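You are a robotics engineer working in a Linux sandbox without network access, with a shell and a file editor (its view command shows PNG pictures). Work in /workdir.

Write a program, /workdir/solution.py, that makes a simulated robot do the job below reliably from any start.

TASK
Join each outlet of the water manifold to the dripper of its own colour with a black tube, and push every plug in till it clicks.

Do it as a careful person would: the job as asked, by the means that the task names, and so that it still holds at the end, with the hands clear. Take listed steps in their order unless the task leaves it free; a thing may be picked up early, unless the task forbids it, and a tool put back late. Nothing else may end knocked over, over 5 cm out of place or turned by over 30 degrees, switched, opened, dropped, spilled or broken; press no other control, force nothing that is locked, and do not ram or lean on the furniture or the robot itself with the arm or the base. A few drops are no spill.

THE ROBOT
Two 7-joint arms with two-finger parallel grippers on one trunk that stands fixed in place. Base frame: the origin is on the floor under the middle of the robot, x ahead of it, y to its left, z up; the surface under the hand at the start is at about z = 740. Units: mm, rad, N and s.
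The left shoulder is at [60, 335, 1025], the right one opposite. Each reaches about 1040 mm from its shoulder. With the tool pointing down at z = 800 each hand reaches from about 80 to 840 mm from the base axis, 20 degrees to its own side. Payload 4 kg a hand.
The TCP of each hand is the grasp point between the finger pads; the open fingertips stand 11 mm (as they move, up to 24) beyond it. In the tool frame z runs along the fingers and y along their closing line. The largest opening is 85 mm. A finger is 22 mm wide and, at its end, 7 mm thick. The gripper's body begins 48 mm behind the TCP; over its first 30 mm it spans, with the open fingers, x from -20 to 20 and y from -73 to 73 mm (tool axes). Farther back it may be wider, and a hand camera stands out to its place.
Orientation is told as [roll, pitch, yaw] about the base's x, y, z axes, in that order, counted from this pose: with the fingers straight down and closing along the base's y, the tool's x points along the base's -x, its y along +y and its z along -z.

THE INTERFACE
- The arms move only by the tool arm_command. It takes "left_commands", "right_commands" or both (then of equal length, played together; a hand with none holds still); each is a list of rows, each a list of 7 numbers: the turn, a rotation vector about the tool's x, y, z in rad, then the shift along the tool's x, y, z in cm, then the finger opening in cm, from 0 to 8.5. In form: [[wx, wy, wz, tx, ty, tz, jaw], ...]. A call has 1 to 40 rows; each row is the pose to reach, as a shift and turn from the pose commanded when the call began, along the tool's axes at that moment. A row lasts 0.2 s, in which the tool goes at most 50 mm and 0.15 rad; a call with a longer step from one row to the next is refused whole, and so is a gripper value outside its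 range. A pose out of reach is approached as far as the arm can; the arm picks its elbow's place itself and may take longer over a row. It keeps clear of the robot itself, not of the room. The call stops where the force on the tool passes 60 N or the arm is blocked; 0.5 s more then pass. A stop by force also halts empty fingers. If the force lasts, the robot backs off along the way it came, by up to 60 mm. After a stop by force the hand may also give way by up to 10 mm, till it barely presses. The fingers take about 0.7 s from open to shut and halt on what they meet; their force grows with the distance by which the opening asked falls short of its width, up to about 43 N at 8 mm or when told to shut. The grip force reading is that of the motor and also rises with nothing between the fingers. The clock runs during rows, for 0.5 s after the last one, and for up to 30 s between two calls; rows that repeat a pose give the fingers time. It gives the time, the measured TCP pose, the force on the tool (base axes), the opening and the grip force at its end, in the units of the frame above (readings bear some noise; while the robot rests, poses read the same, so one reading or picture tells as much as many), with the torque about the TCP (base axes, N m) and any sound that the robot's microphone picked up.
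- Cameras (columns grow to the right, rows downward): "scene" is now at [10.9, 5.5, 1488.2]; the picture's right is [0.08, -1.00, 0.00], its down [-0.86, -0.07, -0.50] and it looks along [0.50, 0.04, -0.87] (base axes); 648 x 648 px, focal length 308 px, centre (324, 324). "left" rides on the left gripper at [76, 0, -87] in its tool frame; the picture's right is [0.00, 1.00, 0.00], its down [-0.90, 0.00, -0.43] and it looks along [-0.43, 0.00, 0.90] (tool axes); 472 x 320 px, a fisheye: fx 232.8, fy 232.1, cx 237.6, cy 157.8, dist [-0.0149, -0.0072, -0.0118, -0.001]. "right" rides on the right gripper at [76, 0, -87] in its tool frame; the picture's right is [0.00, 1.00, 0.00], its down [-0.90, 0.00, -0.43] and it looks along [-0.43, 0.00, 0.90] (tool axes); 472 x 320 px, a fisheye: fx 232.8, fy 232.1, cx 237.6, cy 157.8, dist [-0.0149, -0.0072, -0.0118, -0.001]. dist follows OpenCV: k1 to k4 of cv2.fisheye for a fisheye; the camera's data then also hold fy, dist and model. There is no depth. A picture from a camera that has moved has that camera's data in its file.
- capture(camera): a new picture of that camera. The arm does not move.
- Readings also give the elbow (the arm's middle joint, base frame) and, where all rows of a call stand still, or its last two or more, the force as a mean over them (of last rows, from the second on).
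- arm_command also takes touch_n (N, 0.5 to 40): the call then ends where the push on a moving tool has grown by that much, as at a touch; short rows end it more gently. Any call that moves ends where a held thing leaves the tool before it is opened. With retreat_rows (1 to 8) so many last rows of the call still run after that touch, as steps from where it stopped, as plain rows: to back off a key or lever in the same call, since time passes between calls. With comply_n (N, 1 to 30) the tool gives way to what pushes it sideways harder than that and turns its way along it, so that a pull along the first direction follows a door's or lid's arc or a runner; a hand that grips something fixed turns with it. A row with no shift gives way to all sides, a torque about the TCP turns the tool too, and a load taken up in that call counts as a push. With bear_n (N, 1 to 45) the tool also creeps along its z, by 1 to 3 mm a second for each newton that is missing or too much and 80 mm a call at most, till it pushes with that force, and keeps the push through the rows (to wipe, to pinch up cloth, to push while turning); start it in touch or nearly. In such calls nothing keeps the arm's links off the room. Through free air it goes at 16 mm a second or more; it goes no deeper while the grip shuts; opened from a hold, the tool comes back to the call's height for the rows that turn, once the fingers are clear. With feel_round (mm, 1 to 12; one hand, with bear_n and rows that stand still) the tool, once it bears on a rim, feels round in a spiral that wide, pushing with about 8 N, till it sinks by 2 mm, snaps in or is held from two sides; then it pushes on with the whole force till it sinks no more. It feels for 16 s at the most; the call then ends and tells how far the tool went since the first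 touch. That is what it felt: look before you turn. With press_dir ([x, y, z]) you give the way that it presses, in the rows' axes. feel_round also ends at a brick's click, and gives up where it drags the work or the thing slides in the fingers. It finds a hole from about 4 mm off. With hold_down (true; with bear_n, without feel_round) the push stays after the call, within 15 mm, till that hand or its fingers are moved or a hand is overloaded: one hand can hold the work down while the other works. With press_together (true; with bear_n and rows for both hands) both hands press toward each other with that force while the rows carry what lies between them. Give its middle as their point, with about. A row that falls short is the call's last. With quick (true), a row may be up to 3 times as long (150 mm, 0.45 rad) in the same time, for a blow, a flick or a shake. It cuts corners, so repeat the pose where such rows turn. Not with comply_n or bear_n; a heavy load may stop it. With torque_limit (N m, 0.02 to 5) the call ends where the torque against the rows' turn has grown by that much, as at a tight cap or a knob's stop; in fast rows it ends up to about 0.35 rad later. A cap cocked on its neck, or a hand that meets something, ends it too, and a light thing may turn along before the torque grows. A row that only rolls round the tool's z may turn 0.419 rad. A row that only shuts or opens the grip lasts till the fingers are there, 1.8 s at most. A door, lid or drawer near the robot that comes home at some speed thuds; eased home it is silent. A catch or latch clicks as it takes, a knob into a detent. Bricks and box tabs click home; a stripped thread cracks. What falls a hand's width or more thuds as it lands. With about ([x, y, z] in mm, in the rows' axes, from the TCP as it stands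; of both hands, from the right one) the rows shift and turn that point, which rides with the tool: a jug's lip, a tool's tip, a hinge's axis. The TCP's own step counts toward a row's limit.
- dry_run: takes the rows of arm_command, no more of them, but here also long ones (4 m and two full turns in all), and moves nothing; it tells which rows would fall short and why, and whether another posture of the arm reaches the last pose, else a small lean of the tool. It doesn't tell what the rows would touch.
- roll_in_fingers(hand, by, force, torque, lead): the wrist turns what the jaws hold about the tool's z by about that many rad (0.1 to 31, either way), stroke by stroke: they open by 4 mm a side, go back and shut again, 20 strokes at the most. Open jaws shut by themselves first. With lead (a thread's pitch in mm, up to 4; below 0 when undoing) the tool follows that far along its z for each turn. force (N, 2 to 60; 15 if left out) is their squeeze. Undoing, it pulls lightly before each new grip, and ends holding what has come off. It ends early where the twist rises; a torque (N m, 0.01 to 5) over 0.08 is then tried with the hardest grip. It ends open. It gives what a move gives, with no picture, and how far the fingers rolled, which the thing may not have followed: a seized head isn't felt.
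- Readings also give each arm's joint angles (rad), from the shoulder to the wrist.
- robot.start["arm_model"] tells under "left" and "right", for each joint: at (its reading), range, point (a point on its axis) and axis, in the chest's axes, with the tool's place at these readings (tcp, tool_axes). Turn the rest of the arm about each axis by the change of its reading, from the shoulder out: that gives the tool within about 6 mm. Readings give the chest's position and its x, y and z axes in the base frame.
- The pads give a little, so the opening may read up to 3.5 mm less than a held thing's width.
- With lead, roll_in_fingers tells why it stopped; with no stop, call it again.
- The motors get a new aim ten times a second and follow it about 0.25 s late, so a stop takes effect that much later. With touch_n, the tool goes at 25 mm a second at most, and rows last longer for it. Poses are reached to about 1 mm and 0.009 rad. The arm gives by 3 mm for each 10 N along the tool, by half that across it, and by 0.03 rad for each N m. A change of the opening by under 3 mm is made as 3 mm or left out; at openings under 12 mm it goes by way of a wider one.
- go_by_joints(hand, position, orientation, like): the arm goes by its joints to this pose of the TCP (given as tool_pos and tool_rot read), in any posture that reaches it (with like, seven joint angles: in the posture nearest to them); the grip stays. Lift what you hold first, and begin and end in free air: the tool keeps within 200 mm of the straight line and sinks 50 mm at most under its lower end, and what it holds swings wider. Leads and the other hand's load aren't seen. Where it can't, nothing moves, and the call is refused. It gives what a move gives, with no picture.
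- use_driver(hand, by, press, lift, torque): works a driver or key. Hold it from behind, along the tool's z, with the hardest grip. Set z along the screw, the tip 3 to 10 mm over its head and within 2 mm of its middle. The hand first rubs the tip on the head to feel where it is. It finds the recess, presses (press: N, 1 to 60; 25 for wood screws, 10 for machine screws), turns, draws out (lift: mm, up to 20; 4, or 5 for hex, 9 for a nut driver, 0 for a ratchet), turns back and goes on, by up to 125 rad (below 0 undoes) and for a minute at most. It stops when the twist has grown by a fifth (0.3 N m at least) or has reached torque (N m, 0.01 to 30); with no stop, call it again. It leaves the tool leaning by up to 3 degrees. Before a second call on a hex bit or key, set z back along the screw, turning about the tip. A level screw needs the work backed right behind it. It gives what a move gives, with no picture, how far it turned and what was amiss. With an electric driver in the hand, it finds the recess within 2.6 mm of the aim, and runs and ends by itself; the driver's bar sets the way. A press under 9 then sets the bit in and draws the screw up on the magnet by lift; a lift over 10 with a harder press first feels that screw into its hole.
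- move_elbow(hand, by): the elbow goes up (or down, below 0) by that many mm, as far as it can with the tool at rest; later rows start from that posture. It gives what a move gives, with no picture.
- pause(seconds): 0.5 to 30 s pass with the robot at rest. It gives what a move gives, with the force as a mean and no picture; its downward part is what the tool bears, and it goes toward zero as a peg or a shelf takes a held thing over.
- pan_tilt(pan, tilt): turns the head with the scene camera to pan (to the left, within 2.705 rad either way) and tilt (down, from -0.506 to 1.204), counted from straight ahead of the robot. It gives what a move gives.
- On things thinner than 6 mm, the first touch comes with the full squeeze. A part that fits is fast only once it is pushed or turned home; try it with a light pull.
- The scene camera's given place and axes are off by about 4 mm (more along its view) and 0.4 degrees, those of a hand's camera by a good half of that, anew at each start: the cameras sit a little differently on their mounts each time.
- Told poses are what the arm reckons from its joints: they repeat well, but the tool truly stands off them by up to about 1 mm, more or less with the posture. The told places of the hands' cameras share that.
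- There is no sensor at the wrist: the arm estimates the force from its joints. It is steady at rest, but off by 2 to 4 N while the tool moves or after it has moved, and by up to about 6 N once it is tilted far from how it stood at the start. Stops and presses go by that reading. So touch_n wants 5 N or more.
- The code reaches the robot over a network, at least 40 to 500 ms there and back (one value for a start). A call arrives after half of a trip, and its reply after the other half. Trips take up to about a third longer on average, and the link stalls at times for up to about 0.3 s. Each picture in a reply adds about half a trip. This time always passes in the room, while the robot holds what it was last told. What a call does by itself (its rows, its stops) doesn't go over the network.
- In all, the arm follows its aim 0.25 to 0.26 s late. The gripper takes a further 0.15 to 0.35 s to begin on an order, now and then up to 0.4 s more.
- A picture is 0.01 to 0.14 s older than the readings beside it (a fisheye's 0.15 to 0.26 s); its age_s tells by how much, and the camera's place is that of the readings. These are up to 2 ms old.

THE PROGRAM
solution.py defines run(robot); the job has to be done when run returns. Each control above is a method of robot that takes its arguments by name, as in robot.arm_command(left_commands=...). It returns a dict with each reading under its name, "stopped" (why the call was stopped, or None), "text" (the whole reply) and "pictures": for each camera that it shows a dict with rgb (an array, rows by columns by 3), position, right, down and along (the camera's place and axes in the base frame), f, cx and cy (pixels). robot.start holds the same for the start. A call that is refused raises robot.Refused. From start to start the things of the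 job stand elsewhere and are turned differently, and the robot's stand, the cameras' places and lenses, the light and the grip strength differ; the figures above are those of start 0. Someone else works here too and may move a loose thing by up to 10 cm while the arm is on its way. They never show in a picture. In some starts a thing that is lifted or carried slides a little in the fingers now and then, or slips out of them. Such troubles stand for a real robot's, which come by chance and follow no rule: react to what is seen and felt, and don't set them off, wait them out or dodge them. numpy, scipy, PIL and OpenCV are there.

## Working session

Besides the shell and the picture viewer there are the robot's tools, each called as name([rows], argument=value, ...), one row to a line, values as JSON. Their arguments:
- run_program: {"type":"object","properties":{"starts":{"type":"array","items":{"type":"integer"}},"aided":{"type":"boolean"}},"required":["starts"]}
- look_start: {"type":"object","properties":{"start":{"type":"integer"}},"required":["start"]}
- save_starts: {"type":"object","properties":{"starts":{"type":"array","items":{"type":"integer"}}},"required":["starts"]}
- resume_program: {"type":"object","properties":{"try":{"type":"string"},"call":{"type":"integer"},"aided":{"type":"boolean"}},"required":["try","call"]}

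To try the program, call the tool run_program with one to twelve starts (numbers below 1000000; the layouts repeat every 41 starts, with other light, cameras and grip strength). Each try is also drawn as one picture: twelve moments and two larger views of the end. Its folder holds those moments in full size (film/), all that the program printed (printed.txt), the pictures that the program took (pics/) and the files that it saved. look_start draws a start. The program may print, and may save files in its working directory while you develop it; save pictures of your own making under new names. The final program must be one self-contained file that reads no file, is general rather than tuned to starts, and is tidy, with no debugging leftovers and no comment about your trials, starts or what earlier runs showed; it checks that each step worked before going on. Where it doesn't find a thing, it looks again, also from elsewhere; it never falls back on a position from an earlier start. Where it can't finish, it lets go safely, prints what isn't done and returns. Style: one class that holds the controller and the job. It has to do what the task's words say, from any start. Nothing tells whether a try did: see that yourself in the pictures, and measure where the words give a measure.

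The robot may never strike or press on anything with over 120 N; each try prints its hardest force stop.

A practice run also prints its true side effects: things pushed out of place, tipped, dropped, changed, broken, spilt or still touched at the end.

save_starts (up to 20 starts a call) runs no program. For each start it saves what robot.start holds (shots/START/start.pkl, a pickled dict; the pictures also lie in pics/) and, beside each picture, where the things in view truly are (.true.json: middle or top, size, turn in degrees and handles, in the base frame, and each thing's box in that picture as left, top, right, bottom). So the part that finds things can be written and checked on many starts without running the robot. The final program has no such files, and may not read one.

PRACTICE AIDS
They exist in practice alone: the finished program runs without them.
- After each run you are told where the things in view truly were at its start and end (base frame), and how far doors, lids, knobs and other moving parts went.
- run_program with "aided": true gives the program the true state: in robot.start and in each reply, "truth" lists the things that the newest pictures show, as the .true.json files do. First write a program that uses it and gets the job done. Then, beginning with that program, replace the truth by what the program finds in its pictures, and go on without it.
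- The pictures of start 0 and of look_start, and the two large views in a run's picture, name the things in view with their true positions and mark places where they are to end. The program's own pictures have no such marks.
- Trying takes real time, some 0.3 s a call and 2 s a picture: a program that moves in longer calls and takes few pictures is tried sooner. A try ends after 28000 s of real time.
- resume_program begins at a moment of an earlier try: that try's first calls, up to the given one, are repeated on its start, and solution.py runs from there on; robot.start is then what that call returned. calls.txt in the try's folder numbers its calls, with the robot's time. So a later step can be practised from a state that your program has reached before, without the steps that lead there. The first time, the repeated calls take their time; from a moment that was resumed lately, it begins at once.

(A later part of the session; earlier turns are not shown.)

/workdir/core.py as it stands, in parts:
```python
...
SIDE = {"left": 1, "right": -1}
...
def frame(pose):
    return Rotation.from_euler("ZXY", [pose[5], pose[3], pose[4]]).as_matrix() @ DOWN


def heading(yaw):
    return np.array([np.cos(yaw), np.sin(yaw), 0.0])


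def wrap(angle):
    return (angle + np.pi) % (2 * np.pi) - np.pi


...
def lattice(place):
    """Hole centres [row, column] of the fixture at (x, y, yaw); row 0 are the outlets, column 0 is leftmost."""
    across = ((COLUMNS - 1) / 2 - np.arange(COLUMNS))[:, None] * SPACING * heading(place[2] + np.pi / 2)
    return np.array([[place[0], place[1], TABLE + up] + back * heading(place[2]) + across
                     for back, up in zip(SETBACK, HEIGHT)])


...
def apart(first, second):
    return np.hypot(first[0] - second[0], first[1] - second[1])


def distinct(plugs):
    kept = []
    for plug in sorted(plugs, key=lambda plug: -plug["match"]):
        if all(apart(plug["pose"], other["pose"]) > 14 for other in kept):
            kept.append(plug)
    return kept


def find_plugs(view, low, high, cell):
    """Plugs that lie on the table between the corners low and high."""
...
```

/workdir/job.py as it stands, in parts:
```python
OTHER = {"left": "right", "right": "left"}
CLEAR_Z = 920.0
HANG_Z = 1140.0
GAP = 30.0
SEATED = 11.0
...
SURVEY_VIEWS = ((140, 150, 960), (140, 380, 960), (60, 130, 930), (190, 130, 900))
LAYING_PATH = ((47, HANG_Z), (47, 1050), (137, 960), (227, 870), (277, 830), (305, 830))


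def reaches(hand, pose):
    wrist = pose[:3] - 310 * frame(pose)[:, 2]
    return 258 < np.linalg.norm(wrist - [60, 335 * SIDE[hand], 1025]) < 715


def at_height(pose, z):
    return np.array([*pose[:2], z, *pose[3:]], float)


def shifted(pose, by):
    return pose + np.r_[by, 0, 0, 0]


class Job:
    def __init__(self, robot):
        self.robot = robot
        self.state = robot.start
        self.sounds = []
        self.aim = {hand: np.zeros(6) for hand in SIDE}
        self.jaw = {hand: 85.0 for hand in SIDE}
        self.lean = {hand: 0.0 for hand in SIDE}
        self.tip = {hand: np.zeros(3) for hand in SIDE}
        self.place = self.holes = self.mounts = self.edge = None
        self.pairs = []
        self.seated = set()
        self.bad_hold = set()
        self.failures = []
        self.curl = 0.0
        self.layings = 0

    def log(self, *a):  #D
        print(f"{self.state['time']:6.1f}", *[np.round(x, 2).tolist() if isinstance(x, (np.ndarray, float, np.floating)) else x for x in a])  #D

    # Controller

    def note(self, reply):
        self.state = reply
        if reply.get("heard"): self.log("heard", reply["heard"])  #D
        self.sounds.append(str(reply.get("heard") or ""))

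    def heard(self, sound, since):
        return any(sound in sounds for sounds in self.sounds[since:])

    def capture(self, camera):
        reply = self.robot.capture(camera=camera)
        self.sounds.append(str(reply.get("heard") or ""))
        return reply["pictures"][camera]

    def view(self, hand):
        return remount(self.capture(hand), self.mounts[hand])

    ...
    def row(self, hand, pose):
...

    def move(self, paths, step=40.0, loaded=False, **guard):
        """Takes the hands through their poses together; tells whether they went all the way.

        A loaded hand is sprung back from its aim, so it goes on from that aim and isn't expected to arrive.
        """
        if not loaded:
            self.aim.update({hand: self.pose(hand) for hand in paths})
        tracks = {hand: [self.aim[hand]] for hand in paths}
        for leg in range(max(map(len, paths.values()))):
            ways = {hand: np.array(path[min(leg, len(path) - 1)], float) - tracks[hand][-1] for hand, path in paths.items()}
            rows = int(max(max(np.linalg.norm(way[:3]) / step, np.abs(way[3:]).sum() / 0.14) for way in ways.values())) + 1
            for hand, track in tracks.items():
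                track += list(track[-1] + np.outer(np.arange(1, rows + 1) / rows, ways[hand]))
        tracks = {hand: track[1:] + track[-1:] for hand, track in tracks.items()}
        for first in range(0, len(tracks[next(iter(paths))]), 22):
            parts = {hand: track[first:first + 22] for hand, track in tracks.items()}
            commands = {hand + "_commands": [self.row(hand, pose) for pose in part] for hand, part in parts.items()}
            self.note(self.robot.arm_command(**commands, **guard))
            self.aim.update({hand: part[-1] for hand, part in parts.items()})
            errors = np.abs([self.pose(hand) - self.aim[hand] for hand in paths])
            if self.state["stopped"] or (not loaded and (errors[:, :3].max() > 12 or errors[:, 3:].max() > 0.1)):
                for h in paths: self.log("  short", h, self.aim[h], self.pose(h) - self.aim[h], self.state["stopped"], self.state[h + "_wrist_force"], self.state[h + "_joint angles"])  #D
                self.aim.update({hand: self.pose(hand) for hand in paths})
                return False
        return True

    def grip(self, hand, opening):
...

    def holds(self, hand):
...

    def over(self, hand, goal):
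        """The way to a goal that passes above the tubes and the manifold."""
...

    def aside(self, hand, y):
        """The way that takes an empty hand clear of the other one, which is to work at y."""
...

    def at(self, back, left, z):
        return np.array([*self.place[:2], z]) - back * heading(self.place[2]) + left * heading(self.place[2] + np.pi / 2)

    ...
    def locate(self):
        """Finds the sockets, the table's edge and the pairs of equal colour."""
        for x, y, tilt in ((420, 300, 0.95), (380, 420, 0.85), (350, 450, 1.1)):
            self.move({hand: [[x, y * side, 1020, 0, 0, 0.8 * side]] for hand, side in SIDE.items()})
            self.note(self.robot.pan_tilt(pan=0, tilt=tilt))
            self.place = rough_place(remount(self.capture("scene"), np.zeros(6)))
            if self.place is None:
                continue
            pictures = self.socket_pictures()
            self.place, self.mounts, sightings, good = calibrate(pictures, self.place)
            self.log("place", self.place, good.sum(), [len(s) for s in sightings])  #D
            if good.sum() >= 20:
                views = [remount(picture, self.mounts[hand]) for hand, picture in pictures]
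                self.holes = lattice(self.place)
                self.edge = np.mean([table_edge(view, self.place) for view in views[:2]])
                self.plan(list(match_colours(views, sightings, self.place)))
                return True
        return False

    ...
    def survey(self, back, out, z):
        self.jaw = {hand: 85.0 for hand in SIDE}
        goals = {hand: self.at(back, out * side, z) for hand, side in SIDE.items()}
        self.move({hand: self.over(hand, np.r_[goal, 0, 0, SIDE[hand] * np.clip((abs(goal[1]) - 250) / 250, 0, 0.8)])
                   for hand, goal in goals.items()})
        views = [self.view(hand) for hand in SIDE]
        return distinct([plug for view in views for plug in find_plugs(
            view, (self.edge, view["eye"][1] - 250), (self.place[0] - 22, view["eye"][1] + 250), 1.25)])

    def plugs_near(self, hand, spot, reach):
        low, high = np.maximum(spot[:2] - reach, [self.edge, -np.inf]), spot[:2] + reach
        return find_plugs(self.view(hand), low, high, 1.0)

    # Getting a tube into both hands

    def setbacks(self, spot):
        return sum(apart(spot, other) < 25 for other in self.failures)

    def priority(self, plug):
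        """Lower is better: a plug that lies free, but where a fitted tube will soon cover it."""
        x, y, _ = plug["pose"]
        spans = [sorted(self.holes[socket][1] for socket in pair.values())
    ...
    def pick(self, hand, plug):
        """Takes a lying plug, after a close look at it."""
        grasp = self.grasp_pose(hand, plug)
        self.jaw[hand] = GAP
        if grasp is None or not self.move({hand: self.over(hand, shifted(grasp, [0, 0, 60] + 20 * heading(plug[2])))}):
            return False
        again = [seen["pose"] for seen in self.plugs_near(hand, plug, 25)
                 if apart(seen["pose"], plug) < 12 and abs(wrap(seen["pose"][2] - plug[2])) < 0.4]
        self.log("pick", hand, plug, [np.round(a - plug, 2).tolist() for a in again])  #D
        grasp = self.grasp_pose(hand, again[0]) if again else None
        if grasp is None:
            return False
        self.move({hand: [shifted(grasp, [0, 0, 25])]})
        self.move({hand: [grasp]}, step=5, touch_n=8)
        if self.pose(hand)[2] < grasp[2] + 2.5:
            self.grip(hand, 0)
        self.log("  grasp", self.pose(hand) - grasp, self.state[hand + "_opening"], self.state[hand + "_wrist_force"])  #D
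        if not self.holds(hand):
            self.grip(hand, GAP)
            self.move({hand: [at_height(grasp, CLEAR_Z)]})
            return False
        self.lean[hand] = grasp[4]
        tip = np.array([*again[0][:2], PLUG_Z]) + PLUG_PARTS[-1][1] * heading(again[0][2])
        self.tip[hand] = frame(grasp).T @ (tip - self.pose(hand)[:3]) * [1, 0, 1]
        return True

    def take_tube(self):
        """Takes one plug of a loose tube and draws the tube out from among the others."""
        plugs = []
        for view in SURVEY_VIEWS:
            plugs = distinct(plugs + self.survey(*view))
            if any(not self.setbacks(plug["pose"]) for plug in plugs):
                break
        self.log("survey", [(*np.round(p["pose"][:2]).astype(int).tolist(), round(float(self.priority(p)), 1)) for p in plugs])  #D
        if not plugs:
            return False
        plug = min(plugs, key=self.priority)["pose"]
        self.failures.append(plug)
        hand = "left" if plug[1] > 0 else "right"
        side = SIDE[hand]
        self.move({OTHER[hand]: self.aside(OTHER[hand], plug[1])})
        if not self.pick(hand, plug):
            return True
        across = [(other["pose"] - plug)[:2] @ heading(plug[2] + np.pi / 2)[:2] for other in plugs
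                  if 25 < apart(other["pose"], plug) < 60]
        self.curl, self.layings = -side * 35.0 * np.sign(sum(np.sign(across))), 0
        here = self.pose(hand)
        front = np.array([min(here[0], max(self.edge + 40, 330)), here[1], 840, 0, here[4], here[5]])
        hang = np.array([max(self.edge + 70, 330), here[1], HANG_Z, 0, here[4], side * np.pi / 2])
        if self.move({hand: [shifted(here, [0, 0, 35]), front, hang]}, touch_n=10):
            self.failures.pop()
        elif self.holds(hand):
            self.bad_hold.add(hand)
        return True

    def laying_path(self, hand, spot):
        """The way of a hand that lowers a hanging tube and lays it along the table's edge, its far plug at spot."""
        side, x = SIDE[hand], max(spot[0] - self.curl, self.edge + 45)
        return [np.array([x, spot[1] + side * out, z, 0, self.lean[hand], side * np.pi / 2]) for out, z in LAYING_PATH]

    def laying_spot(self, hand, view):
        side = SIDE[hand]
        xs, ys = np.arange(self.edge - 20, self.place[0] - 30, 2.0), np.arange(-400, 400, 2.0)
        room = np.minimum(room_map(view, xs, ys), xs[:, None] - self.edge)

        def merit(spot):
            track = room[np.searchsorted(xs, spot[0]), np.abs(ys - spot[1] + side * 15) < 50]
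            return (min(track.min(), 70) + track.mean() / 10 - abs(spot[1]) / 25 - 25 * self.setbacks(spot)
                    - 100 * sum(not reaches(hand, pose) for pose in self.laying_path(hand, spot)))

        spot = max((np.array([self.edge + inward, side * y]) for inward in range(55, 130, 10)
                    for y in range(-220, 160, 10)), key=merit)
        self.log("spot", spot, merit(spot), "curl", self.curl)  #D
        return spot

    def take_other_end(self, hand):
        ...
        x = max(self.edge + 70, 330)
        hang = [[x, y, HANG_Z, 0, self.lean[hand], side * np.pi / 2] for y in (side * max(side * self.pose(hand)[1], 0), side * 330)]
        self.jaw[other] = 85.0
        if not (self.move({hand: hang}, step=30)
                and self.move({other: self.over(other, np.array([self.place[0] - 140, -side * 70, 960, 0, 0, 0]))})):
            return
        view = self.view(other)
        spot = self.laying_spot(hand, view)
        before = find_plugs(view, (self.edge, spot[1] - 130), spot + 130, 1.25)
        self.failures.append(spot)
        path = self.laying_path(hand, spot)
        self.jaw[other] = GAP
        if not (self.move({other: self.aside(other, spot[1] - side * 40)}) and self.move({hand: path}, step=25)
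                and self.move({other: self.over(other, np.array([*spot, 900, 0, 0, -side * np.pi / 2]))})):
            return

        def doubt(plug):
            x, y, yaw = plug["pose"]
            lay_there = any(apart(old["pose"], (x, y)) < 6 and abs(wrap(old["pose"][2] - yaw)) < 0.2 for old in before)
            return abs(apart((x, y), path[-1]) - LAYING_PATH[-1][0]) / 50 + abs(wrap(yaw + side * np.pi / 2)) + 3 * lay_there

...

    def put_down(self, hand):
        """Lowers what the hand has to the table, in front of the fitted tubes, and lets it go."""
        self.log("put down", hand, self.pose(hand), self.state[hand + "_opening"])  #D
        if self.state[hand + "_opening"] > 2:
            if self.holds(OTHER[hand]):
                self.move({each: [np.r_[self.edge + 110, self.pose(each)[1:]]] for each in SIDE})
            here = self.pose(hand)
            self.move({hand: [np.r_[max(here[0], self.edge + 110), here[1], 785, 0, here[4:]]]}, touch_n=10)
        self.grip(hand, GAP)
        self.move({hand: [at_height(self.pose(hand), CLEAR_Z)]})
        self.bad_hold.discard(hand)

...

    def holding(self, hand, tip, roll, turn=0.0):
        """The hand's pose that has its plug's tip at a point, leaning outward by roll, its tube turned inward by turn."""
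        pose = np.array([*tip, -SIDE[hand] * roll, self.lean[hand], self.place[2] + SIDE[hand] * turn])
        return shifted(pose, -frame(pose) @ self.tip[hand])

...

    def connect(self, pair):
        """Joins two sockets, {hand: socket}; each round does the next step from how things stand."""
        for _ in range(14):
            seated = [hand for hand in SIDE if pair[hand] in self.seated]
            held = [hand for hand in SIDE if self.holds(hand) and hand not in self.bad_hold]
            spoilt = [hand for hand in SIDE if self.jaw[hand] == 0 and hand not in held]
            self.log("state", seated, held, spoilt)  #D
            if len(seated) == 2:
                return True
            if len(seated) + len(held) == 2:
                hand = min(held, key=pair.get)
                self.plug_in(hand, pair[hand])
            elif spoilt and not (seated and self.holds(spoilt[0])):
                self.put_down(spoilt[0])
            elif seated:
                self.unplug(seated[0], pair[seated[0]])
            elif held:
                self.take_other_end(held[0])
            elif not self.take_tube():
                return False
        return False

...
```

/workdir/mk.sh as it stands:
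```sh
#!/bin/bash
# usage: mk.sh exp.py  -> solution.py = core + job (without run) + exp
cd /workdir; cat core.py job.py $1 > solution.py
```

```bash
cd /workdir && python3 - <<'EOF'
s=open('job.py').read()
def rep(a,b,n=1):
    global s
    assert s.count(a)>=1,a
    s=s.replace(a,b) if n==0 else s.replace(a,b,n)
def between(a,b,new):
    global s
    i=s.index(a);k=s.index(b,i);s=s[:i]+new+s[k:]
rep('''LAYING_PATH = ((47, HANG_Z), (47, 1050), (137, 960), (227, 870), (277, 830), (305, 830))
''','''SPAN = 305.0
LAYING_PATH = ((0.15, 260), (0.45, 170), (0.75, 80), (0.9, 40), (1.0, 25))
POSTURE = [-0.45, 0.33, -0.8, 1.75, 0.25, 1.3, 1.95]
PUSHES = [(depth, tilt) for depth in (24, 34) for tilt in (-0.03, -0.09, -0.15, -0.21, -0.06, 0.03, 0.09, 0.15)]
''')
rep("        self.layings = 0\n","        self.span = SPAN\n        self.layings = 0\n")
rep('''    # Controller
''','''    def truth(self, what, hand):  #D
        if "truth" not in self.robot.start: return  #D
        T = [t for t in self.robot.capture(camera=hand)["truth"] if t["name"] == "tube plug"]  #D
        p = self.pose(hand)  #D
        t = min(T, key=lambda t: np.linalg.norm(np.array(t["centre"]) - p[:3]))  #D
        self.log("  TRUTH", what, hand, frame(p).T @ (np.array(t["centre"]) - p[:3]), t["centre"][2], "tilt", t["tilt"], p[3:5])  #D

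    # Controller
''')
rep('''    def at(self, back, left, z):''','''    def home(self, x=420, y=300):
        """Raises both empty hands and brings the arms into the posture that leaves the wrists room to turn."""
        for hand, side in SIDE.items():
            self.move({hand: [at_height(self.pose(hand), max(self.pose(hand)[2], 1000))]})
            goal = np.array([x, y * side, 1020, 0, 0, 0.8 * side], float)
            try:
                self.note(self.robot.go_by_joints(hand=hand, position=goal[:3].tolist(), orientation=goal[3:].tolist(), like=POSTURE))
                self.aim[hand] = goal
            except self.robot.Refused:
                self.log("refused home", hand)  #D
                self.move({hand: [goal]})
            self.log("home", hand, self.pose(hand), self.state[hand + "_joint angles"])  #D

    def at(self, back, left, z):''')
rep("            self.move({hand: [[x, y * side, 1020, 0, 0, 0.8 * side]] for hand, side in SIDE.items()})\n","            self.home(x, y)\n")
rep("        self.move({hand: [shifted(grasp, [0, 0, 25])]})\n","        self.move({hand: [shifted(grasp, [0, 0, 25])]})\n        self.truth('lying', hand)  #D\n")
rep("        self.lean[hand] = grasp[4]\n","        self.truth('gripped', hand)  #D\n        self.lean[hand] = grasp[4]\n")
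rep("self.curl, self.layings = -side * 35.0 * np.sign(sum(np.sign(across))), 0","self.curl, self.span, self.layings = -side * 30.0 * np.sign(sum(np.sign(across))), SPAN, 0")
between("    def laying_path(","    def laying_spot(",'''    def laying_path(self, hand, spot):
        """The way of a hand that lowers a hanging tube and lays it along the table's edge, its far plug at spot.

        A kinked tube spans less; then the hand ends leaning back, to leave room for the other one.
        """
        side, x = SIDE[hand], max(spot[0] - self.curl, self.edge + 45)
        path = [np.array([x, spot[1] + side * out * self.span, 785 + up * self.span / SPAN, 0, self.lean[hand], side * np.pi / 2])
                for out, up in LAYING_PATH]
        path[-1][4] += np.clip((270 - self.span) / 130, 0, 0.9)
        return [at_height(path[0], HANG_Z), *path]

''')
between("        if not (self.move({other: self.aside(other, spot[1] - side * 40)})","    def put_down(",'''        lookout = np.array([self.place[0] - 140, spot[1] - side * 50, 960, 0, 0, -side * 0.2])
        if not (self.move({other: self.over(other, shifted(lookout, [0, -side * 270, 0]) - [0, 0, 0, 0, 0, side * 0.7])})
                and self.move({hand: path}, step=25) and self.move({other: [lookout]})):
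            return

        def doubt(plug):
            x, y, yaw = plug["pose"]
            span = apart((x, y), path[-1])
            lay_there = any(apart(old["pose"], (x, y)) < 6 and abs(wrap(old["pose"][2] - yaw)) < 0.2 for old in before)
            return (abs(span - self.span) / 200 + abs(wrap(yaw + side * np.pi / 2)) / 2 + 8 * (1 - plug["match"])
                    + 3 * (lay_there or not 100 < span < 350))

        self.capture("scene")  #D
        plugs = self.plugs_seen(other)
        self.log("landed", [(np.round(p["pose"], 2).tolist(), p["crowd"], round(float(doubt(p)), 1)) for p in plugs if doubt(p) < 3])  #D
        plug = min(plugs, key=doubt, default=None)
        if plug is None or doubt(plug) > 3:
            self.curl = -45.0 if self.curl > -45 else 0.0
            return
        span = apart(plug["pose"], path[-1])
        cramped = span < min(245, self.span - 30)
        self.curl, self.span = plug["pose"][0] - path[-1][0], min(span, SPAN)
        self.layings += 1
        self.jaw[other] = GAP
        if not cramped and plug["crowd"] < 50 * self.layings and self.pick(other, plug["pose"]):
            if self.joined(hand):
                self.failures.pop()
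            else:
                self.bad_hold.add(other)

    def joined(self, hand):
        """Tells whether both hands have the same tube, by drawing it gently taut."""
        side, other = SIDE[hand], OTHER[hand]
        here, there = self.pose(hand), self.pose(other)
        slack, near, far = ([here[0], here[1] - side * span, CLEAR_Z, 0, self.lean[other], -side * np.pi / 2]
                            for span in (270, 320, 420))
        if not self.move({hand: [here, at_height(here, 880), [*here[:2], CLEAR_Z, 0, self.lean[hand], here[5]]],
                          other: [shifted(there, [0, 0, 30]), [here[0], here[1] - side * 290, 880, *there[3:]], near]}):
            return False
        self.truth('lifted', other)  #D
        taut = not self.move({other: [far]}, step=4, touch_n=6)
        self.log("  taut", taut, abs(self.pose(other)[1] - self.pose(hand)[1]), self.state[other + "_wrist_force"], self.state[hand + "_wrist_force"])  #D
        self.move({other: [slack]})
        self.truth('after taut', other); self.truth('after taut', hand)  #D
        return taut

''')
rep('''        before = find_plugs(view, (self.edge, spot[1] - 130), spot + 130, 1.25)
        self.failures.append(spot)
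        path = self.laying_path(hand, spot)
        self.jaw[other] = GAP
''','''        before = self.plugs_in(view)
        self.failures.append(spot)
        path = self.laying_path(hand, spot)
''')
rep("plugs = self.plugs_seen(other)","plugs = self.plugs_in(self.view(other))")
between("        views = [self.view(hand) for hand in SIDE]\n        return distinct","    # Getting a tube",'''        return distinct([plug for hand in SIDE for plug in self.plugs_in(self.view(hand))])

    def plugs_in(self, view):
        return find_plugs(view, (self.edge, view["eye"][1] - 270), (self.place[0] - 22, view["eye"][1] + 270), 1.25)

''')
rep("self.plugs_near(hand, plug, 25)","find_plugs(self.view(hand), plug[:2] - 25, plug[:2] + 25, 1.0)")
between("    def holding(","    def connect(",'''    def holding(self, hand, tip, roll, tilt=0.0, turn=0.0):
        """The hand's pose that has its plug's tip at a point; it leans outward by roll and turns outward by turn."""
        pose = np.array([*tip, -SIDE[hand] * roll, self.lean[hand] + tilt, self.place[2] + SIDE[hand] * turn])
        return shifted(pose, -frame(pose) @ self.tip[hand])

    def plug_tip(self, hand):
        return self.pose(hand)[:3] + frame(self.pose(hand)) @ self.tip[hand]

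    def roll_for(self, hand, socket):
        """How far the hand has to lean outward to reach a socket, and to keep clear of the other hand at an outlet."""
        rolls = np.arange(0 if socket[0] else 0.2, 0.8, 0.04)
        deep = self.holes[socket] + 22 * self.ahead
        return next((roll for roll in rolls if reaches(hand, self.holding(hand, deep, roll))), rolls[-1])

    def line_up(self, hand, socket, depth):
        """Brings the hand to where its plug's tip is depth into the socket; the other hand carries the far plug along."""
        side, other = SIDE[hand], OTHER[hand]
        hole = self.holes[socket]
        goal = self.holding(hand, hole + depth * self.ahead + [0, 0, 0.8], self.roll_for(hand, socket))
        paths = {hand: [at_height(goal, CLEAR_Z)]}
        if self.holds(other):
            beside = self.at(30, hole[1] - self.place[1] - side * 205, CLEAR_Z - 20)
            paths[other] = [self.holding(other, beside, 0.35, turn=0.3)]
        elif not self.move({other: self.aside(other, goal[1])}):
            return False
        self.log("line up", hand, socket, goal)  #D
        return (self.move(paths) and self.move({hand: [shifted(goal, [0, 0, 45])]}, step=25)
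                and self.move({hand: [goal]}, step=5, touch_n=10))

    def push_home(self, hand, mouth, roll):
        """Pushes the plug in, rocking it in case it sits askew in the fingers, till it clicks or misses the hole."""
        since = len(self.sounds)
        for depth, tilt in PUSHES:
            self.move({hand: [self.holding(hand, mouth + depth * self.ahead, roll, tilt)]}, step=3, loaded=True)
            self.log("  push", depth, tilt, self.plug_tip(hand) - mouth, self.state[hand + "_wrist_force"], self.state[hand + "_moment"][1], self.state[hand + "_opening"])  #D
            if self.heard("snap", since) or not self.holds(hand) or (self.plug_tip(hand) - mouth) @ self.ahead < 4:
                return

    def plug_in(self, hand, socket):
        """Pushes the held plug in till it clicks and lets go of it."""
        mouth, roll = self.holes[socket] + [0, 0, 0.8], self.roll_for(hand, socket)
        since = len(self.sounds)
        if self.line_up(hand, socket, -8):
            self.capture(hand); self.truth('lined up', hand)  #D
            self.push_home(hand, mouth, roll)
            if self.holds(hand) and not self.heard("snap", since):
                self.move({hand: [self.holding(hand, mouth - 3 * self.ahead, roll)]}, step=4, loaded=True)
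                self.note(self.robot.arm_command(**{hand + "_commands": [self.row(hand, self.aim[hand])] * 2}, bear_n=14,
                                                 feel_round=7, press_dir=(frame(self.aim[hand]).T @ self.ahead).tolist()))
                self.aim[hand] = self.pose(hand)
                found = self.plug_tip(hand) - mouth
                self.log("  feel", found, self.pose(hand)[3:], self.state[hand + "_wrist_force"], self.state["stopped"])  #D
                if self.holds(hand) and not self.heard("snap", since):
                    self.push_home(hand, mouth + found - found @ self.ahead * self.ahead, roll)
        if self.heard("snap", since):
            self.seated.add(socket)
            self.let_go(hand)
            self.capture("scene")  #D
        else:
            self.bad_hold.add(hand)
            self.move({hand: [shifted(self.pose(hand), -25 * self.ahead)]}, step=4, loaded=True)
            self.move({hand: [at_height(self.pose(hand), CLEAR_Z)]})

    def let_go(self, hand):
        """Takes the load off a seated plug, opens the fingers and draws them away."""
        self.move({hand: [self.pose(hand)]}, step=5, loaded=True)
        self.grip(hand, GAP)
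        clear = shifted(self.pose(hand), -35 * frame(self.pose(hand))[:, 2])
        self.move({hand: [clear, at_height(clear, CLEAR_Z + 30)]})

    def unplug(self, hand, socket):
        """Takes a seated plug out again, to get at a tube whose other plug was lost."""
        self.log("unplug", hand, socket)  #D
        self.jaw[hand], self.lean[hand], self.tip[hand] = GAP, 0.0, np.array([-25.5, 0, 18.7])
        since = len(self.sounds)
        if self.line_up(hand, socket, SEATED):
            self.grip(hand, 0)
        for depth in (-25, -45):
            if self.holds(hand) and not self.heard("pop", since):
                tip = self.holes[socket] + depth * self.ahead
                self.move({hand: [self.holding(hand, tip, self.roll_for(hand, socket))]}, step=3, loaded=True)
                self.log("  pull", self.plug_tip(hand) - self.holes[socket], self.state[hand + "_wrist_force"], self.state[hand + "_opening"])  #D
        if self.heard("pop", since):
            self.seated.discard(socket)
            self.move({hand: [shifted(self.pose(hand), -10 * self.ahead), at_height(self.pose(hand), CLEAR_Z)]})
        else:
            self.let_go(hand)

''')
rep("self.place = self.holes = self.mounts = self.edge = None","self.place = self.ahead = self.holes = self.mounts = self.edge = None")
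rep("                self.holes = lattice(self.place)\n","                self.holes, self.ahead = lattice(self.place), heading(self.place[2])\n")
rep('''self.log("  short", h, self.aim[h], self.pose(h) - self.aim[h], self.state["stopped"],''','''self.log("  short", h, self.aim[h], self.pose(h) - self.aim[h], str(self.state["stopped"])[:75],''')
open('job.py','w').write(s)
EOF
cat > exp.py <<'EOF'

def run(robot):
    j=Job(robot)
    pr=j.priority
    j.priority=lambda p: pr(p)-(20 if apart(p['pose'],(524,81))<6 else 0)
    j.locate()
    for pair in j.pairs[:3]:
        if not j.connect(pair): break
EOF
./mk.sh exp.py
```

```text
(no output)
```

run_program(starts=[9,6,14,25], aided=true)

```text
start 9: the program ran to its end; ended at 598 s after 296 calls; force stops 0; side effects: none; picture: runs/018_start9/film.png
truly, at the start (base frame, mm): drip tube middle [495.0, 140.0, 743.0]; tube plug middle [419.0, 210.0, 747.0], turned -124.0 degrees; tube plug middle [395.0, 176.0, 747.0], turned -125.0 degrees; drip tube middle [589.0, 70.0, 760.0]; tube plug middle [524.0, 81.0, 747.0], turned -85.0 degrees; tube plug middle [528.0, 39.0, 747.0], turned -85.0 degrees; drip tube middle [609.0, -35.0, 743.0]; tube plug middle [505.0, -10.0, 747.0], turned -83.0 degrees; tube plug middle [510.0, -52.0, 747.0], turned -83.0 degrees; drip tube middle [611.0, -139.0, 743.0]; tube plug middle [507.0, -116.0, 747.0], turned -84.0 degrees; tube plug middle [512.0, -158.0, 747.0], turned -84.0 degrees; drip tube middle [610.0, -344.0, 774.0]; tube plug middle [516.0, -312.0, 747.0], turned -94.0 degrees; tube plug middle [514.0, -354.0, 747.0], turned -94.0 degrees; drip tube middle [483.0, -305.0, 743.0]
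truly, at the end (base frame, mm): drip tube middle [542.0, -202.0, 792.0]; tube plug middle [595.0, -295.0, 774.0], turned 89.0 degrees; tube plug middle [665.0, -143.0, 844.0], turned 90.0 degrees; drip tube middle [556.0, 9.0, 806.0]; tube plug middle [595.0, 9.0, 774.0], turned 89.0 degrees; drip tube middle [609.0, -35.0, 743.0]; tube plug middle [505.0, -10.0, 747.0], turned -83.0 degrees; tube plug middle [510.0, -52.0, 747.0], turned -83.0 degrees; drip tube middle [540.0, -46.0, 801.0]; tube plug middle [595.0, -143.0, 774.0], turned 90.0 degrees; tube plug middle [665.0, 9.0, 844.0], turned 90.0 degrees; drip tube middle [610.0, -350.0, 773.0]; tube plug middle [517.0, -314.0, 748.0], turned -95.0 degrees; tube plug middle [514.0, -355.0, 748.0], turned -95.0 degrees; drip tube middle [483.0, -305.0, 743.0]; tube plug middle [377.0, -303.0, 747.0], turned -80.0 degrees
59, 863.3, 0.0, 0.0, -0.0]
 480.3   TRUTH lined up left [-3.4, 0.26, 17.0] 846.0 tilt 94 [0.0, 0.0]
 483.5   push 24 -0.03 [8.36, -0.61, -3.48] [-32.1, 8.5, 3.1] 0.54 14.8
 484.4   push 24 -0.09 [8.71, -0.59, -2.88] [-31.0, 8.3, 3.9] 0.56 14.8
 485.4   push 24 -0.15 [9.85, -0.6, -1.4] [-27.6, 8.2, 5.5] 0.7 14.8
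 486.4   push 24 -0.21 [10.37, -0.4, -0.33] [-26.9, 8.5, 7.4] 0.82 14.8
 487.5 heard snap
 487.5   push 24 -0.06 [13.69, -0.51, -1.67] [-20.1, 7.5, 2.0] 0.34 14.8
 491.6 state ['left', 'right'] [] []
 491.6 state [] [] []
 495.9 survey [(514, -354, 3.6), (397, 171, 3.4), (385, -344, 3.7), (377, -303, 3.7), (417, 211, 3.8), (511, -52, 6.9), (505, -11, 9.9), (516, -311, 4.4)]
 508.7 pick left [396.84, 171.18, 2.5] [[-0.9, 0.87, -0.0]]
 509.9   TRUTH lying left [-5.1, 0.1, 43.5] 747.0 tilt 90 [0.0, 0.0]
 513.2   grasp [0.46, 0.25, 0.1, 0.0, 0.0, -0.0] 14.8 [0.4, 0.2, -1.5]
 513.2   TRUTH gripped left [-4.38, -0.14, 18.79] 747.0 tilt 90 [0.0, 0.0]
 529.3 state [] ['left'] []
 535.1 spot [462.98, 140.0] 75.83 curl 30.0
 547.9 landed [([487.47, 157.63, 5.29], 0.0, 0.8)]
 552.9 pick right [487.47, 157.63, 5.29] [[-0.61, -0.64, 0.07]]
 554.4   TRUTH lying right [-4.99, 0.41, 42.32] 748.0 tilt 90 [-0.0, -0.0]
 557.6   grasp [1.33, -0.1, 0.4, 0.0, 0.0, -0.01] 14.8 [0.7, -0.2, 1.7]
 557.6   TRUTH gripped right [-3.46, -0.35, 18.09] 748.0 tilt 90 [0.0, 0.0]
 560.3   TRUTH lifted right [-3.53, 0.32, 18.41] 902.0 tilt 90 [-0.0, -0.0]
 564.5   short right [433.32, 35.86, 920.05, -0.0, -0.0, -1.57] [-0.22, 27.74, 0.45, 0.0, 0.0, -0.0] stopped in row 18 (right hand): the force on the tool changed by as much as [0.3, 1.8, -0.1] [0.579, 0.695, -0.419, 1.332, 0.284, 1.173, 0.546]
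 564.5   taut True 376.8 [0.3, 1.8, -0.1] [0.5, -3.4, -2.3]
 565.9   TRUTH after taut right [-3.44, -0.5, 18.01] 901.0 tilt 92 [-0.0, -0.0]
 565.9   TRUTH after taut left [-4.84, 0.08, 18.09] 902.0 tilt 90 [-0.0, 0.0]
 565.9 state [] ['left', 'right'] []
 565.9 line up right (0, 5) [572.27, -299.18, 793.52, 0.2, 0.0, -0.0]
 573.9   TRUTH lined up right [-3.57, -0.12, 16.7] 777.0 tilt 94 [0.19, -0.0]
 577.0 heard snap
 577.0   push 24 -0.03 [11.09, 0.44, -2.8] [-22.1, -0.3, 4.2] 0.43 14.8
 581.3 state ['right'] ['left'] []
 585.2 line up left (1, 3) [641.25, -135.41, 861.81, -0.44, 0.0, -0.0]
 590.5   TRUTH lined up left [-4.55, 0.73, 18.01] 845.0 tilt 90 [-0.44, -0.0]
 593.6 heard snap
 593.6   push 24 -0.03 [11.94, -0.63, -1.05] [-19.9, 8.4, 2.3] 0.4 14.8
 597.5 state ['left', 'right'] [] []

start 6: the program ran to its end; ended at 386 s after 195 calls; force stops 0; side effects: none; picture: runs/018_start6/film.png
truly, at the start (base frame, mm): drip tube middle [474.0, 237.0, 743.0]; tube plug middle [369.0, 248.0, 747.0], turned -85.0 degrees; tube plug middle [373.0, 206.0, 747.0], turned -85.0 degrees; drip tube middle [452.0, 29.0, 743.0]; tube plug middle [366.0, 92.0, 747.0], turned -115.0 degrees; tube plug middle [349.0, 54.0, 747.0], turned -115.0 degrees; drip tube middle [459.0, -73.0, 743.0]; tube plug middle [354.0, -57.0, 747.0], turned -87.0 degrees; tube plug middle [357.0, -99.0, 747.0], turned -87.0 degrees; drip tube middle [492.0, -159.0, 743.0]; tube plug middle [387.0, -155.0, 747.0], turned -80.0 degrees; tube plug middle [394.0, -197.0, 747.0], turned -80.0 degrees; drip tube middle [396.0, -259.0, 743.0]; tube plug middle [291.0, -246.0, 747.0], turned -85.0 degrees; tube plug middle [294.0, -288.0, 747.0], turned -85.0 degrees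; drip tube middle [478.0, -443.0, 743.0]
truly, at the end (base frame, mm): drip tube middle [474.0, 237.0, 743.0]; tube plug middle [369.0, 248.0, 747.0], turned -85.0 degrees; tube plug middle [373.0, 206.0, 747.0], turned -85.0 degrees; drip tube middle [438.0, 73.0, 798.0]; tube plug middle [494.0, 9.0, 775.0], turned 91.0 degrees; tube plug middle [565.0, 85.0, 843.0], turned 89.0 degrees; drip tube middle [442.0, -47.0, 791.0]; tube plug middle [495.0, -143.0, 774.0], turned 89.0 degrees; tube plug middle [565.0, 9.0, 843.0], turned 89.0 degrees; drip tube middle [442.0, -199.0, 792.0]; tube plug middle [495.0, -295.0, 774.0], turned 90.0 degrees; tube plug middle [565.0, -143.0, 844.0], turned 90.0 degrees; drip tube middle [396.0, -259.0, 743.0]; tube plug middle [291.0, -246.0, 747.0], turned -85.0 degrees; tube plug middle [294.0, -288.0, 747.0], turned -85.0 degrees; drip tube middle [478.0, -443.0, 743.0]
9 [9.91, 0.33, -4.4] [-22.0, 0.0, 2.1] 0.08 14.8
 247.5   push 24 0.15 [10.11, 0.77, -5.96] [-21.6, 1.2, -2.5] -0.03 14.8
 248.9 heard snap
 248.9   push 34 -0.03 [13.46, 0.66, -4.65] [-30.5, -1.3, 5.9] 0.68 14.8
 253.8 state ['right'] ['left'] []
 257.8 line up left (1, 1) [541.22, 8.94, 863.1, 0.0, 0.0, -0.0]
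 263.6   TRUTH lined up left [-2.57, -0.52, 16.9] 846.0 tilt 92 [0.0, -0.0]
 267.0 heard snap
 267.0   push 24 -0.03 [13.04, -0.02, -2.12] [-19.3, 2.0, 5.5] 0.29 14.8
 271.4 state ['left', 'right'] [] []
 271.4 state [] [] []
 276.2 survey [(291, -246, 3.4), (294, -288, 3.6), (387, -156, 0.6), (393, -197, 0.6), (389, -386, 4.0), (369, 248, 3.9), (374, -424, 4.1), (373, 207, 4.2)]
 290.1 pick right [386.6, -155.98, 3.3] [[0.42, 0.19, 0.01]]
 291.6   TRUTH lying right [-5.53, -1.34, 43.7] 747.0 tilt 90 [-0.0, 0.0]
 295.2   grasp [0.16, 0.74, 0.3, 0.0, 0.0, 0.0] 14.8 [0.4, 1.0, 1.3]
 295.2   TRUTH gripped right [-5.16, -0.12, 19.0] 747.0 tilt 90 [0.0, 0.0]
 312.6 state [] ['right'] []
 318.4 spot [306.35, 80.0] 74.4 curl 30.0
 334.1 landed [([313.81, 79.31, 1.12], 0.0, 0.7)]
 339.3 pick left [313.81, 79.31, 1.12] [[4.22, -5.12, -0.24]]
 340.9   TRUTH lying left [-6.19, 5.77, 42.91] 748.0 tilt 90 [0.0, 0.0]
 344.2   grasp [1.16, -0.23, -0.2, -0.0, -0.01, 0.0] 15.9 [1.4, -2.2, 1.2]
 344.2   TRUTH gripped left [-4.8, 0.25, 17.53] 748.0 tilt 90 [-0.0, -0.01]
 347.0   TRUTH lifted left [-5.09, 0.08, 17.48] 903.0 tilt 89 [0.0, 0.01]
 351.2   short left [275.75, 183.65, 920.06, 0.0, 0.0, 1.57] [0.45, -29.85, 0.44, -0.0, 0.01, 0.0] stopped in row 17 (left hand): the force on the tool changed by as much as  [1.6, -3.7, -0.5] [0.354, 0.127, -0.349, 2.196, 0.051, 0.824, 0.833]
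 351.2   taut True 374.5 [1.6, -3.7, -0.5] [1.2, 3.5, 2.2]
 352.7   TRUTH after taut left [-5.68, 0.06, 17.24] 901.0 tilt 90 [0.0, -0.01]
 352.7   TRUTH after taut right [-5.74, -0.16, 18.99] 901.0 tilt 90 [0.0, 0.0]
 352.7 state [] ['left', 'right'] []
 352.7 line up right (0, 5) [470.2, -298.71, 793.42, 0.2, 0.0, -0.0]
 360.7   TRUTH lined up right [-6.68, 0.28, 18.74] 776.0 tilt 90 [0.2, 0.0]
 364.1 heard snap
 364.1   push 24 -0.03 [11.05, 0.24, -1.38] [-22.3, -0.6, 7.6] 0.3 14.8
 368.7 state ['right'] ['left'] []
 372.7 line up left (1, 3) [541.34, -142.32, 863.29, -0.04, 0.0, -0.0]
 378.1   TRUTH lined up left [-4.94, -0.74, 17.33] 846.0 tilt 90 [-0.04, 0.0]
 381.5 heard snap
 381.5   push 24 -0.03 [10.82, -0.08, -1.52] [-23.8, 7.4, 6.3] 0.21 15.5
 385.5 state ['left', 'right'] [] []

start 14: the program ran to its end; ended at 378 s after 196 calls; force stops 0; side effects: none; picture: runs/018_start14/film.png
truly, at the start (base frame, mm): drip tube middle [648.0, 484.0, 743.0]; tube plug middle [548.0, 452.0, 747.0], turned -61.0 degrees; tube plug middle [569.0, 415.0, 747.0], turned -61.0 degrees; drip tube middle [564.0, 260.0, 743.0]; tube plug middle [458.0, 265.0, 747.0], turned -81.0 degrees; tube plug middle [465.0, 224.0, 747.0], turned -81.0 degrees; drip tube middle [670.0, 169.0, 743.0]; tube plug middle [570.0, 190.0, 747.0], turned -77.0 degrees; tube plug middle [579.0, 149.0, 747.0], turned -77.0 degrees; drip tube middle [667.0, 44.0, 743.0]; tube plug middle [575.0, 91.0, 747.0], turned -105.0 degrees; tube plug middle [564.0, 51.0, 747.0], turned -105.0 degrees; drip tube middle [633.0, -67.0, 745.0]; tube plug middle [553.0, -69.0, 747.0], turned -85.0 degrees; tube plug middle [557.0, -110.0, 747.0], turned -85.0 degrees; drip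 tube middle [576.0, -265.0, 743.0]
truly, at the end (base frame, mm): drip tube middle [648.0, 484.0, 743.0]; tube plug middle [548.0, 452.0, 747.0], turned -61.0 degrees; tube plug middle [569.0, 415.0, 747.0], turned -61.0 degrees; drip tube middle [564.0, 260.0, 743.0]; tube plug middle [458.0, 265.0, 747.0], turned -81.0 degrees; tube plug middle [465.0, 224.0, 747.0], turned -81.0 degrees; drip tube middle [611.0, 213.0, 790.0]; tube plug middle [644.0, 285.0, 773.0], turned 89.0 degrees; tube plug middle [715.0, 133.0, 844.0], turned 89.0 degrees; drip tube middle [593.0, 36.0, 790.0]; tube plug middle [715.0, -19.0, 844.0], turned 90.0 degrees; tube plug middle [645.0, 133.0, 774.0], turned 90.0 degrees; drip tube middle [597.0, -78.0, 795.0]; tube plug middle [715.0, -95.0, 844.0], turned 90.0 degrees; tube plug middle [645.0, -19.0, 774.0], turned 90.0 degrees; drip tube middle [576.0, -265.0, 743.0]
 0.03, 18.89] 747.0 tilt 90 [0.0, 0.0]
 291.7 state [] ['left'] []
 297.2 spot [466.34, 0.0] 78.33 curl -30.0
 311.5 landed [([440.2, 8.31, 4.44], 0.0, 0.3)]
 317.9 pick right [440.2, 8.31, 4.44] [[0.32, 0.54, -0.0]]
 319.4   TRUTH lying right [-5.39, -0.78, 43.91] 747.0 tilt 90 [0.0, -0.0]
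 322.9   grasp [0.44, -0.26, -0.1, -0.0, -0.0, 0.0] 14.8 [-0.3, 1.2, 0.7]
 322.9   TRUTH gripped right [-5.52, 0.23, 17.61] 748.0 tilt 90 [-0.0, -0.0]
 325.0   TRUTH lifted right [-5.1, -0.4, 18.6] 902.0 tilt 90 [0.0, 0.0]
 329.4   short right [495.65, -99.52, 920.09, 0.0, 0.0, -1.57] [0.15, 26.32, 1.11, 0.0, 0.01, 0.0] stopped in row 18 (right hand): the force on the tool changed by as much as [1.1, 3.9, -1.6] [0.255, 0.616, -0.45, 1.485, 0.281, 1.096, 0.815]
 329.4   taut True 374.7 [1.1, 3.9, -1.6] [0.3, -1.3, 0.2]
 330.9   TRUTH after taut right [-5.38, -0.51, 18.44] 899.0 tilt 90 [-0.0, -0.01]
 330.9   TRUTH after taut left [-4.48, 0.2, 18.1] 902.0 tilt 90 [-0.0, -0.0]
 330.9 state [] ['left', 'right'] []
 330.9 line up left (0, 0) [621.52, 289.04, 793.32, -0.2, 0.0, 0.0]
 338.8   TRUTH lined up left [-4.83, -0.29, 18.51] 776.0 tilt 90 [-0.2, 0.0]
 342.0   push 24 -0.03 [9.18, -0.51, -1.98] [-27.1, 3.8, 4.5] 0.26 14.8
 343.0 heard snap
 343.0   push 24 -0.09 [10.48, -0.49, -1.53] [-23.7, 2.7, 6.9] 0.27 14.8
 347.4 state ['left'] ['right'] []
 351.5 line up right (1, 2) [691.96, 121.07, 858.78, 0.72, 0.0, 0.0]
 357.1   TRUTH lined up right [-5.94, 0.1, 18.15] 845.0 tilt 90 [0.72, -0.0]
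 360.3   push 24 -0.03 [5.45, 1.76, -2.88] [-24.7, -12.7, 3.8] 0.16 14.8
 361.3   push 24 -0.09 [6.09, 1.43, -2.92] [-24.2, -12.7, 3.5] 0.37 14.8
 362.3   push 24 -0.15 [6.14, 1.07, -2.54] [-24.3, -11.9, 5.4] 0.47 14.8
 363.3   push 24 -0.21 [6.76, 0.3, -1.83] [-25.3, -13.5, 6.9] 0.46 14.8
 364.5   push 24 -0.06 [7.85, 2.3, -3.88] [-23.3, -9.8, 2.5] 0.42 14.8
 365.6   push 24 0.03 [7.75, 2.58, -4.22] [-24.4, -8.7, 1.6] 0.41 14.8
 366.6   push 24 0.09 [7.62, 2.84, -4.47] [-30.4, -10.2, 1.7] 0.01 14.8
 367.4   push 24 0.15 [7.62, 2.84, -4.47] [-29.9, -10.0, 1.8] 0.07 14.8
 368.9   push 34 -0.03 [10.68, 1.56, -3.15] [-24.1, -9.6, 3.4] 0.54 14.8
 369.9   push 34 -0.09 [11.29, 0.82, -2.33] [-25.0, -11.1, 4.3] 0.54 14.8
 370.9   push 34 -0.15 [11.37, 0.36, -1.66] [-25.2, -11.6, 6.5] 0.4 14.8
 371.9   push 34 -0.21 [11.72, -0.32, -0.9] [-26.3, -12.9, 7.1] 0.44 14.8
 373.1 heard snap
 373.1   push 34 -0.06 [13.54, 0.39, -2.11] [-25.8, -12.8, 4.7] 0.1 14.8
 377.4 state ['left', 'right'] [] []

start 25: the program ran to its end; ended at 411 s after 184 calls; force stops 0; side effects: none; picture: runs/018_start25/film.png
truly, at the start (base frame, mm): drip tube middle [578.0, 276.0, 743.0]; tube plug middle [474.0, 295.0, 747.0], turned -89.0 degrees; tube plug middle [475.0, 253.0, 747.0], turned -89.0 degrees; drip tube middle [662.0, 154.0, 743.0]; tube plug middle [563.0, 118.0, 747.0], turned -59.0 degrees; tube plug middle [585.0, 82.0, 747.0], turned -59.0 degrees; drip tube middle [629.0, 30.0, 743.0]; tube plug middle [528.0, -2.0, 747.0], turned -61.0 degrees; tube plug middle [549.0, -39.0, 747.0], turned -61.0 degrees; drip tube middle [655.0, -148.0, 743.0]; tube plug middle [552.0, -122.0, 747.0], turned -93.0 degrees; tube plug middle [550.0, -163.0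, 747.0], turned -93.0 degrees; drip tube middle [610.0, -247.0, 743.0]; tube plug middle [507.0, -224.0, 747.0], turned -91.0 degrees; tube plug middle [506.0, -266.0, 747.0], turned -91.0 degrees; drip tube middle [654.0, -319.0, 743.0]
truly, at the end (base frame, mm): drip tube middle [578.0, 276.0, 743.0]; tube plug middle [474.0, 295.0, 747.0], turned -89.0 degrees; tube plug middle [475.0, 253.0, 747.0], turned -89.0 degrees; drip tube middle [589.0, 124.0, 798.0]; tube plug middle [645.0, 59.0, 774.0], turned 90.0 degrees; tube plug middle [715.0, 135.0, 844.0], turned 89.0 degrees; drip tube middle [597.0, -14.0, 789.0]; tube plug middle [716.0, 59.0, 844.0], turned 90.0 degrees; tube plug middle [645.0, -93.0, 774.0], turned 90.0 degrees; drip tube middle [593.0, -150.0, 790.0]; tube plug middle [645.0, -245.0, 774.0], turned 90.0 degrees; tube plug middle [715.0, -93.0, 844.0], turned 90.0 degrees; drip tube middle [610.0, -247.0, 743.0]; tube plug middle [507.0, -224.0, 747.0], turned -91.0 degrees; tube plug middle [506.0, -266.0, 747.0], turned -91.0 degrees; drip tube middle [654.0, -319.0, 743.0]
.0, 0.0]
 257.8   TRUTH lined up right [-4.52, 0.53, 16.84] 777.0 tilt 90 [0.2, 0.0]
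 261.9 heard snap
 261.9   push 24 -0.03 [12.19, 0.15, -2.16] [-20.9, -5.6, 3.2] 0.06 14.8
 266.7 state ['right'] ['left'] []
 271.0 line up left (1, 1) [691.83, 62.04, 863.06, -0.16, 0.0, 0.0]
 276.9   TRUTH lined up left [-3.67, -0.07, 17.43] 845.0 tilt 90 [-0.16, 0.0]
 280.6 heard snap
 280.6   push 24 -0.03 [12.12, -0.25, -1.23] [-26.6, 5.6, 6.4] 0.16 14.8
 285.5 state ['left', 'right'] [] []
 285.5 state [] [] []
 290.4 survey [(508, -224, 0.3), (551, -164, 0.3), (553, -122, 0.3), (552, -343, 3.6), (475, 253, 3.6), (474, 295, 3.7), (570, -380, 3.8), (506, -265, 0.9)]
 305.1 pick right [552.82, -121.81, 3.09] [[-0.54, 0.09, 0.03]]
 306.9   TRUTH lying right [-4.89, 0.39, 43.6] 747.0 tilt 90 [-0.0, 0.0]
 310.8   grasp [0.82, 0.13, 0.2, -0.0, 0.0, 0.0] 14.8 [-0.9, -0.7, 1.3]
 310.8   TRUTH gripped right [-6.09, 0.46, 18.9] 747.0 tilt 90 [-0.0, 0.0]
 331.2 state [] ['right'] []
 337.8 spot [465.59, 0.0] 78.2 curl 30.0
 353.6 landed [([494.95, -7.28, 1.04], 0.0, 0.6), ([507.06, -222.4, 3.12], 0.0, 2.2)]
 360.1 pick left [494.95, -7.28, 1.04] [[1.0, 1.0, 0.01]]
 361.8   TRUTH lying left [-4.29, 1.19, 42.8] 748.0 tilt 90 [-0.0, -0.0]
 365.6   grasp [-0.65, 0.61, -0.5, 0.0, 0.0, 0.0] 15.2 [-0.7, -1.0, 0.3]
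 365.6   TRUTH gripped left [-3.23, 0.4, 17.19] 748.0 tilt 90 [0.0, 0.0]
 368.6   TRUTH lifted left [-3.38, -0.16, 16.8] 903.0 tilt 90 [-0.0, -0.0]
 373.2   short left [436.89, 102.42, 919.98, -0.0, -0.0, 1.57] [-0.49, -28.52, 0.62, -0.0, 0.0, -0.0] stopped in row 18 (left hand): the force on the tool changed by as much as  [-1.4, -4.2, 0.1] [0.33, 0.506, -0.391, 1.662, 0.218, 1.016, 0.782]
 373.2   taut True 376.2 [-1.4, -4.2, 0.1] [1.5, 3.6, -0.8]
 374.8   TRUTH after taut left [-3.86, -0.52, 17.51] 902.0 tilt 90 [0.0, -0.0]
 374.8   TRUTH after taut right [-5.6, -0.45, 18.7] 902.0 tilt 90 [0.0, 0.0]
 374.8 state [] ['left', 'right'] []
 374.8 line up right (0, 5) [620.39, -248.71, 793.32, 0.2, 0.0, 0.0]
 383.6   TRUTH lined up right [-5.05, 0.26, 17.79] 776.0 tilt 90 [0.2, 0.0]
 387.4 heard snap
 387.4   push 24 -0.03 [12.2, 0.02, -1.33] [-23.4, -4.7, 6.1] 0.15 14.8
 392.2 state ['right'] ['left'] []
 396.5 line up left (1, 3) [691.32, -83.24, 860.22, -0.56, 0.0, 0.0]
 402.5   TRUTH lined up left [-3.22, -0.59, 18.01] 845.0 tilt 90 [-0.56, -0.0]
 406.3 heard snap
 406.3   push 24 -0.03 [12.59, -0.7, -1.44] [-22.3, 4.7, 3.5] 0.02 15.2
 410.7 state ['left', 'right'] [] []
```

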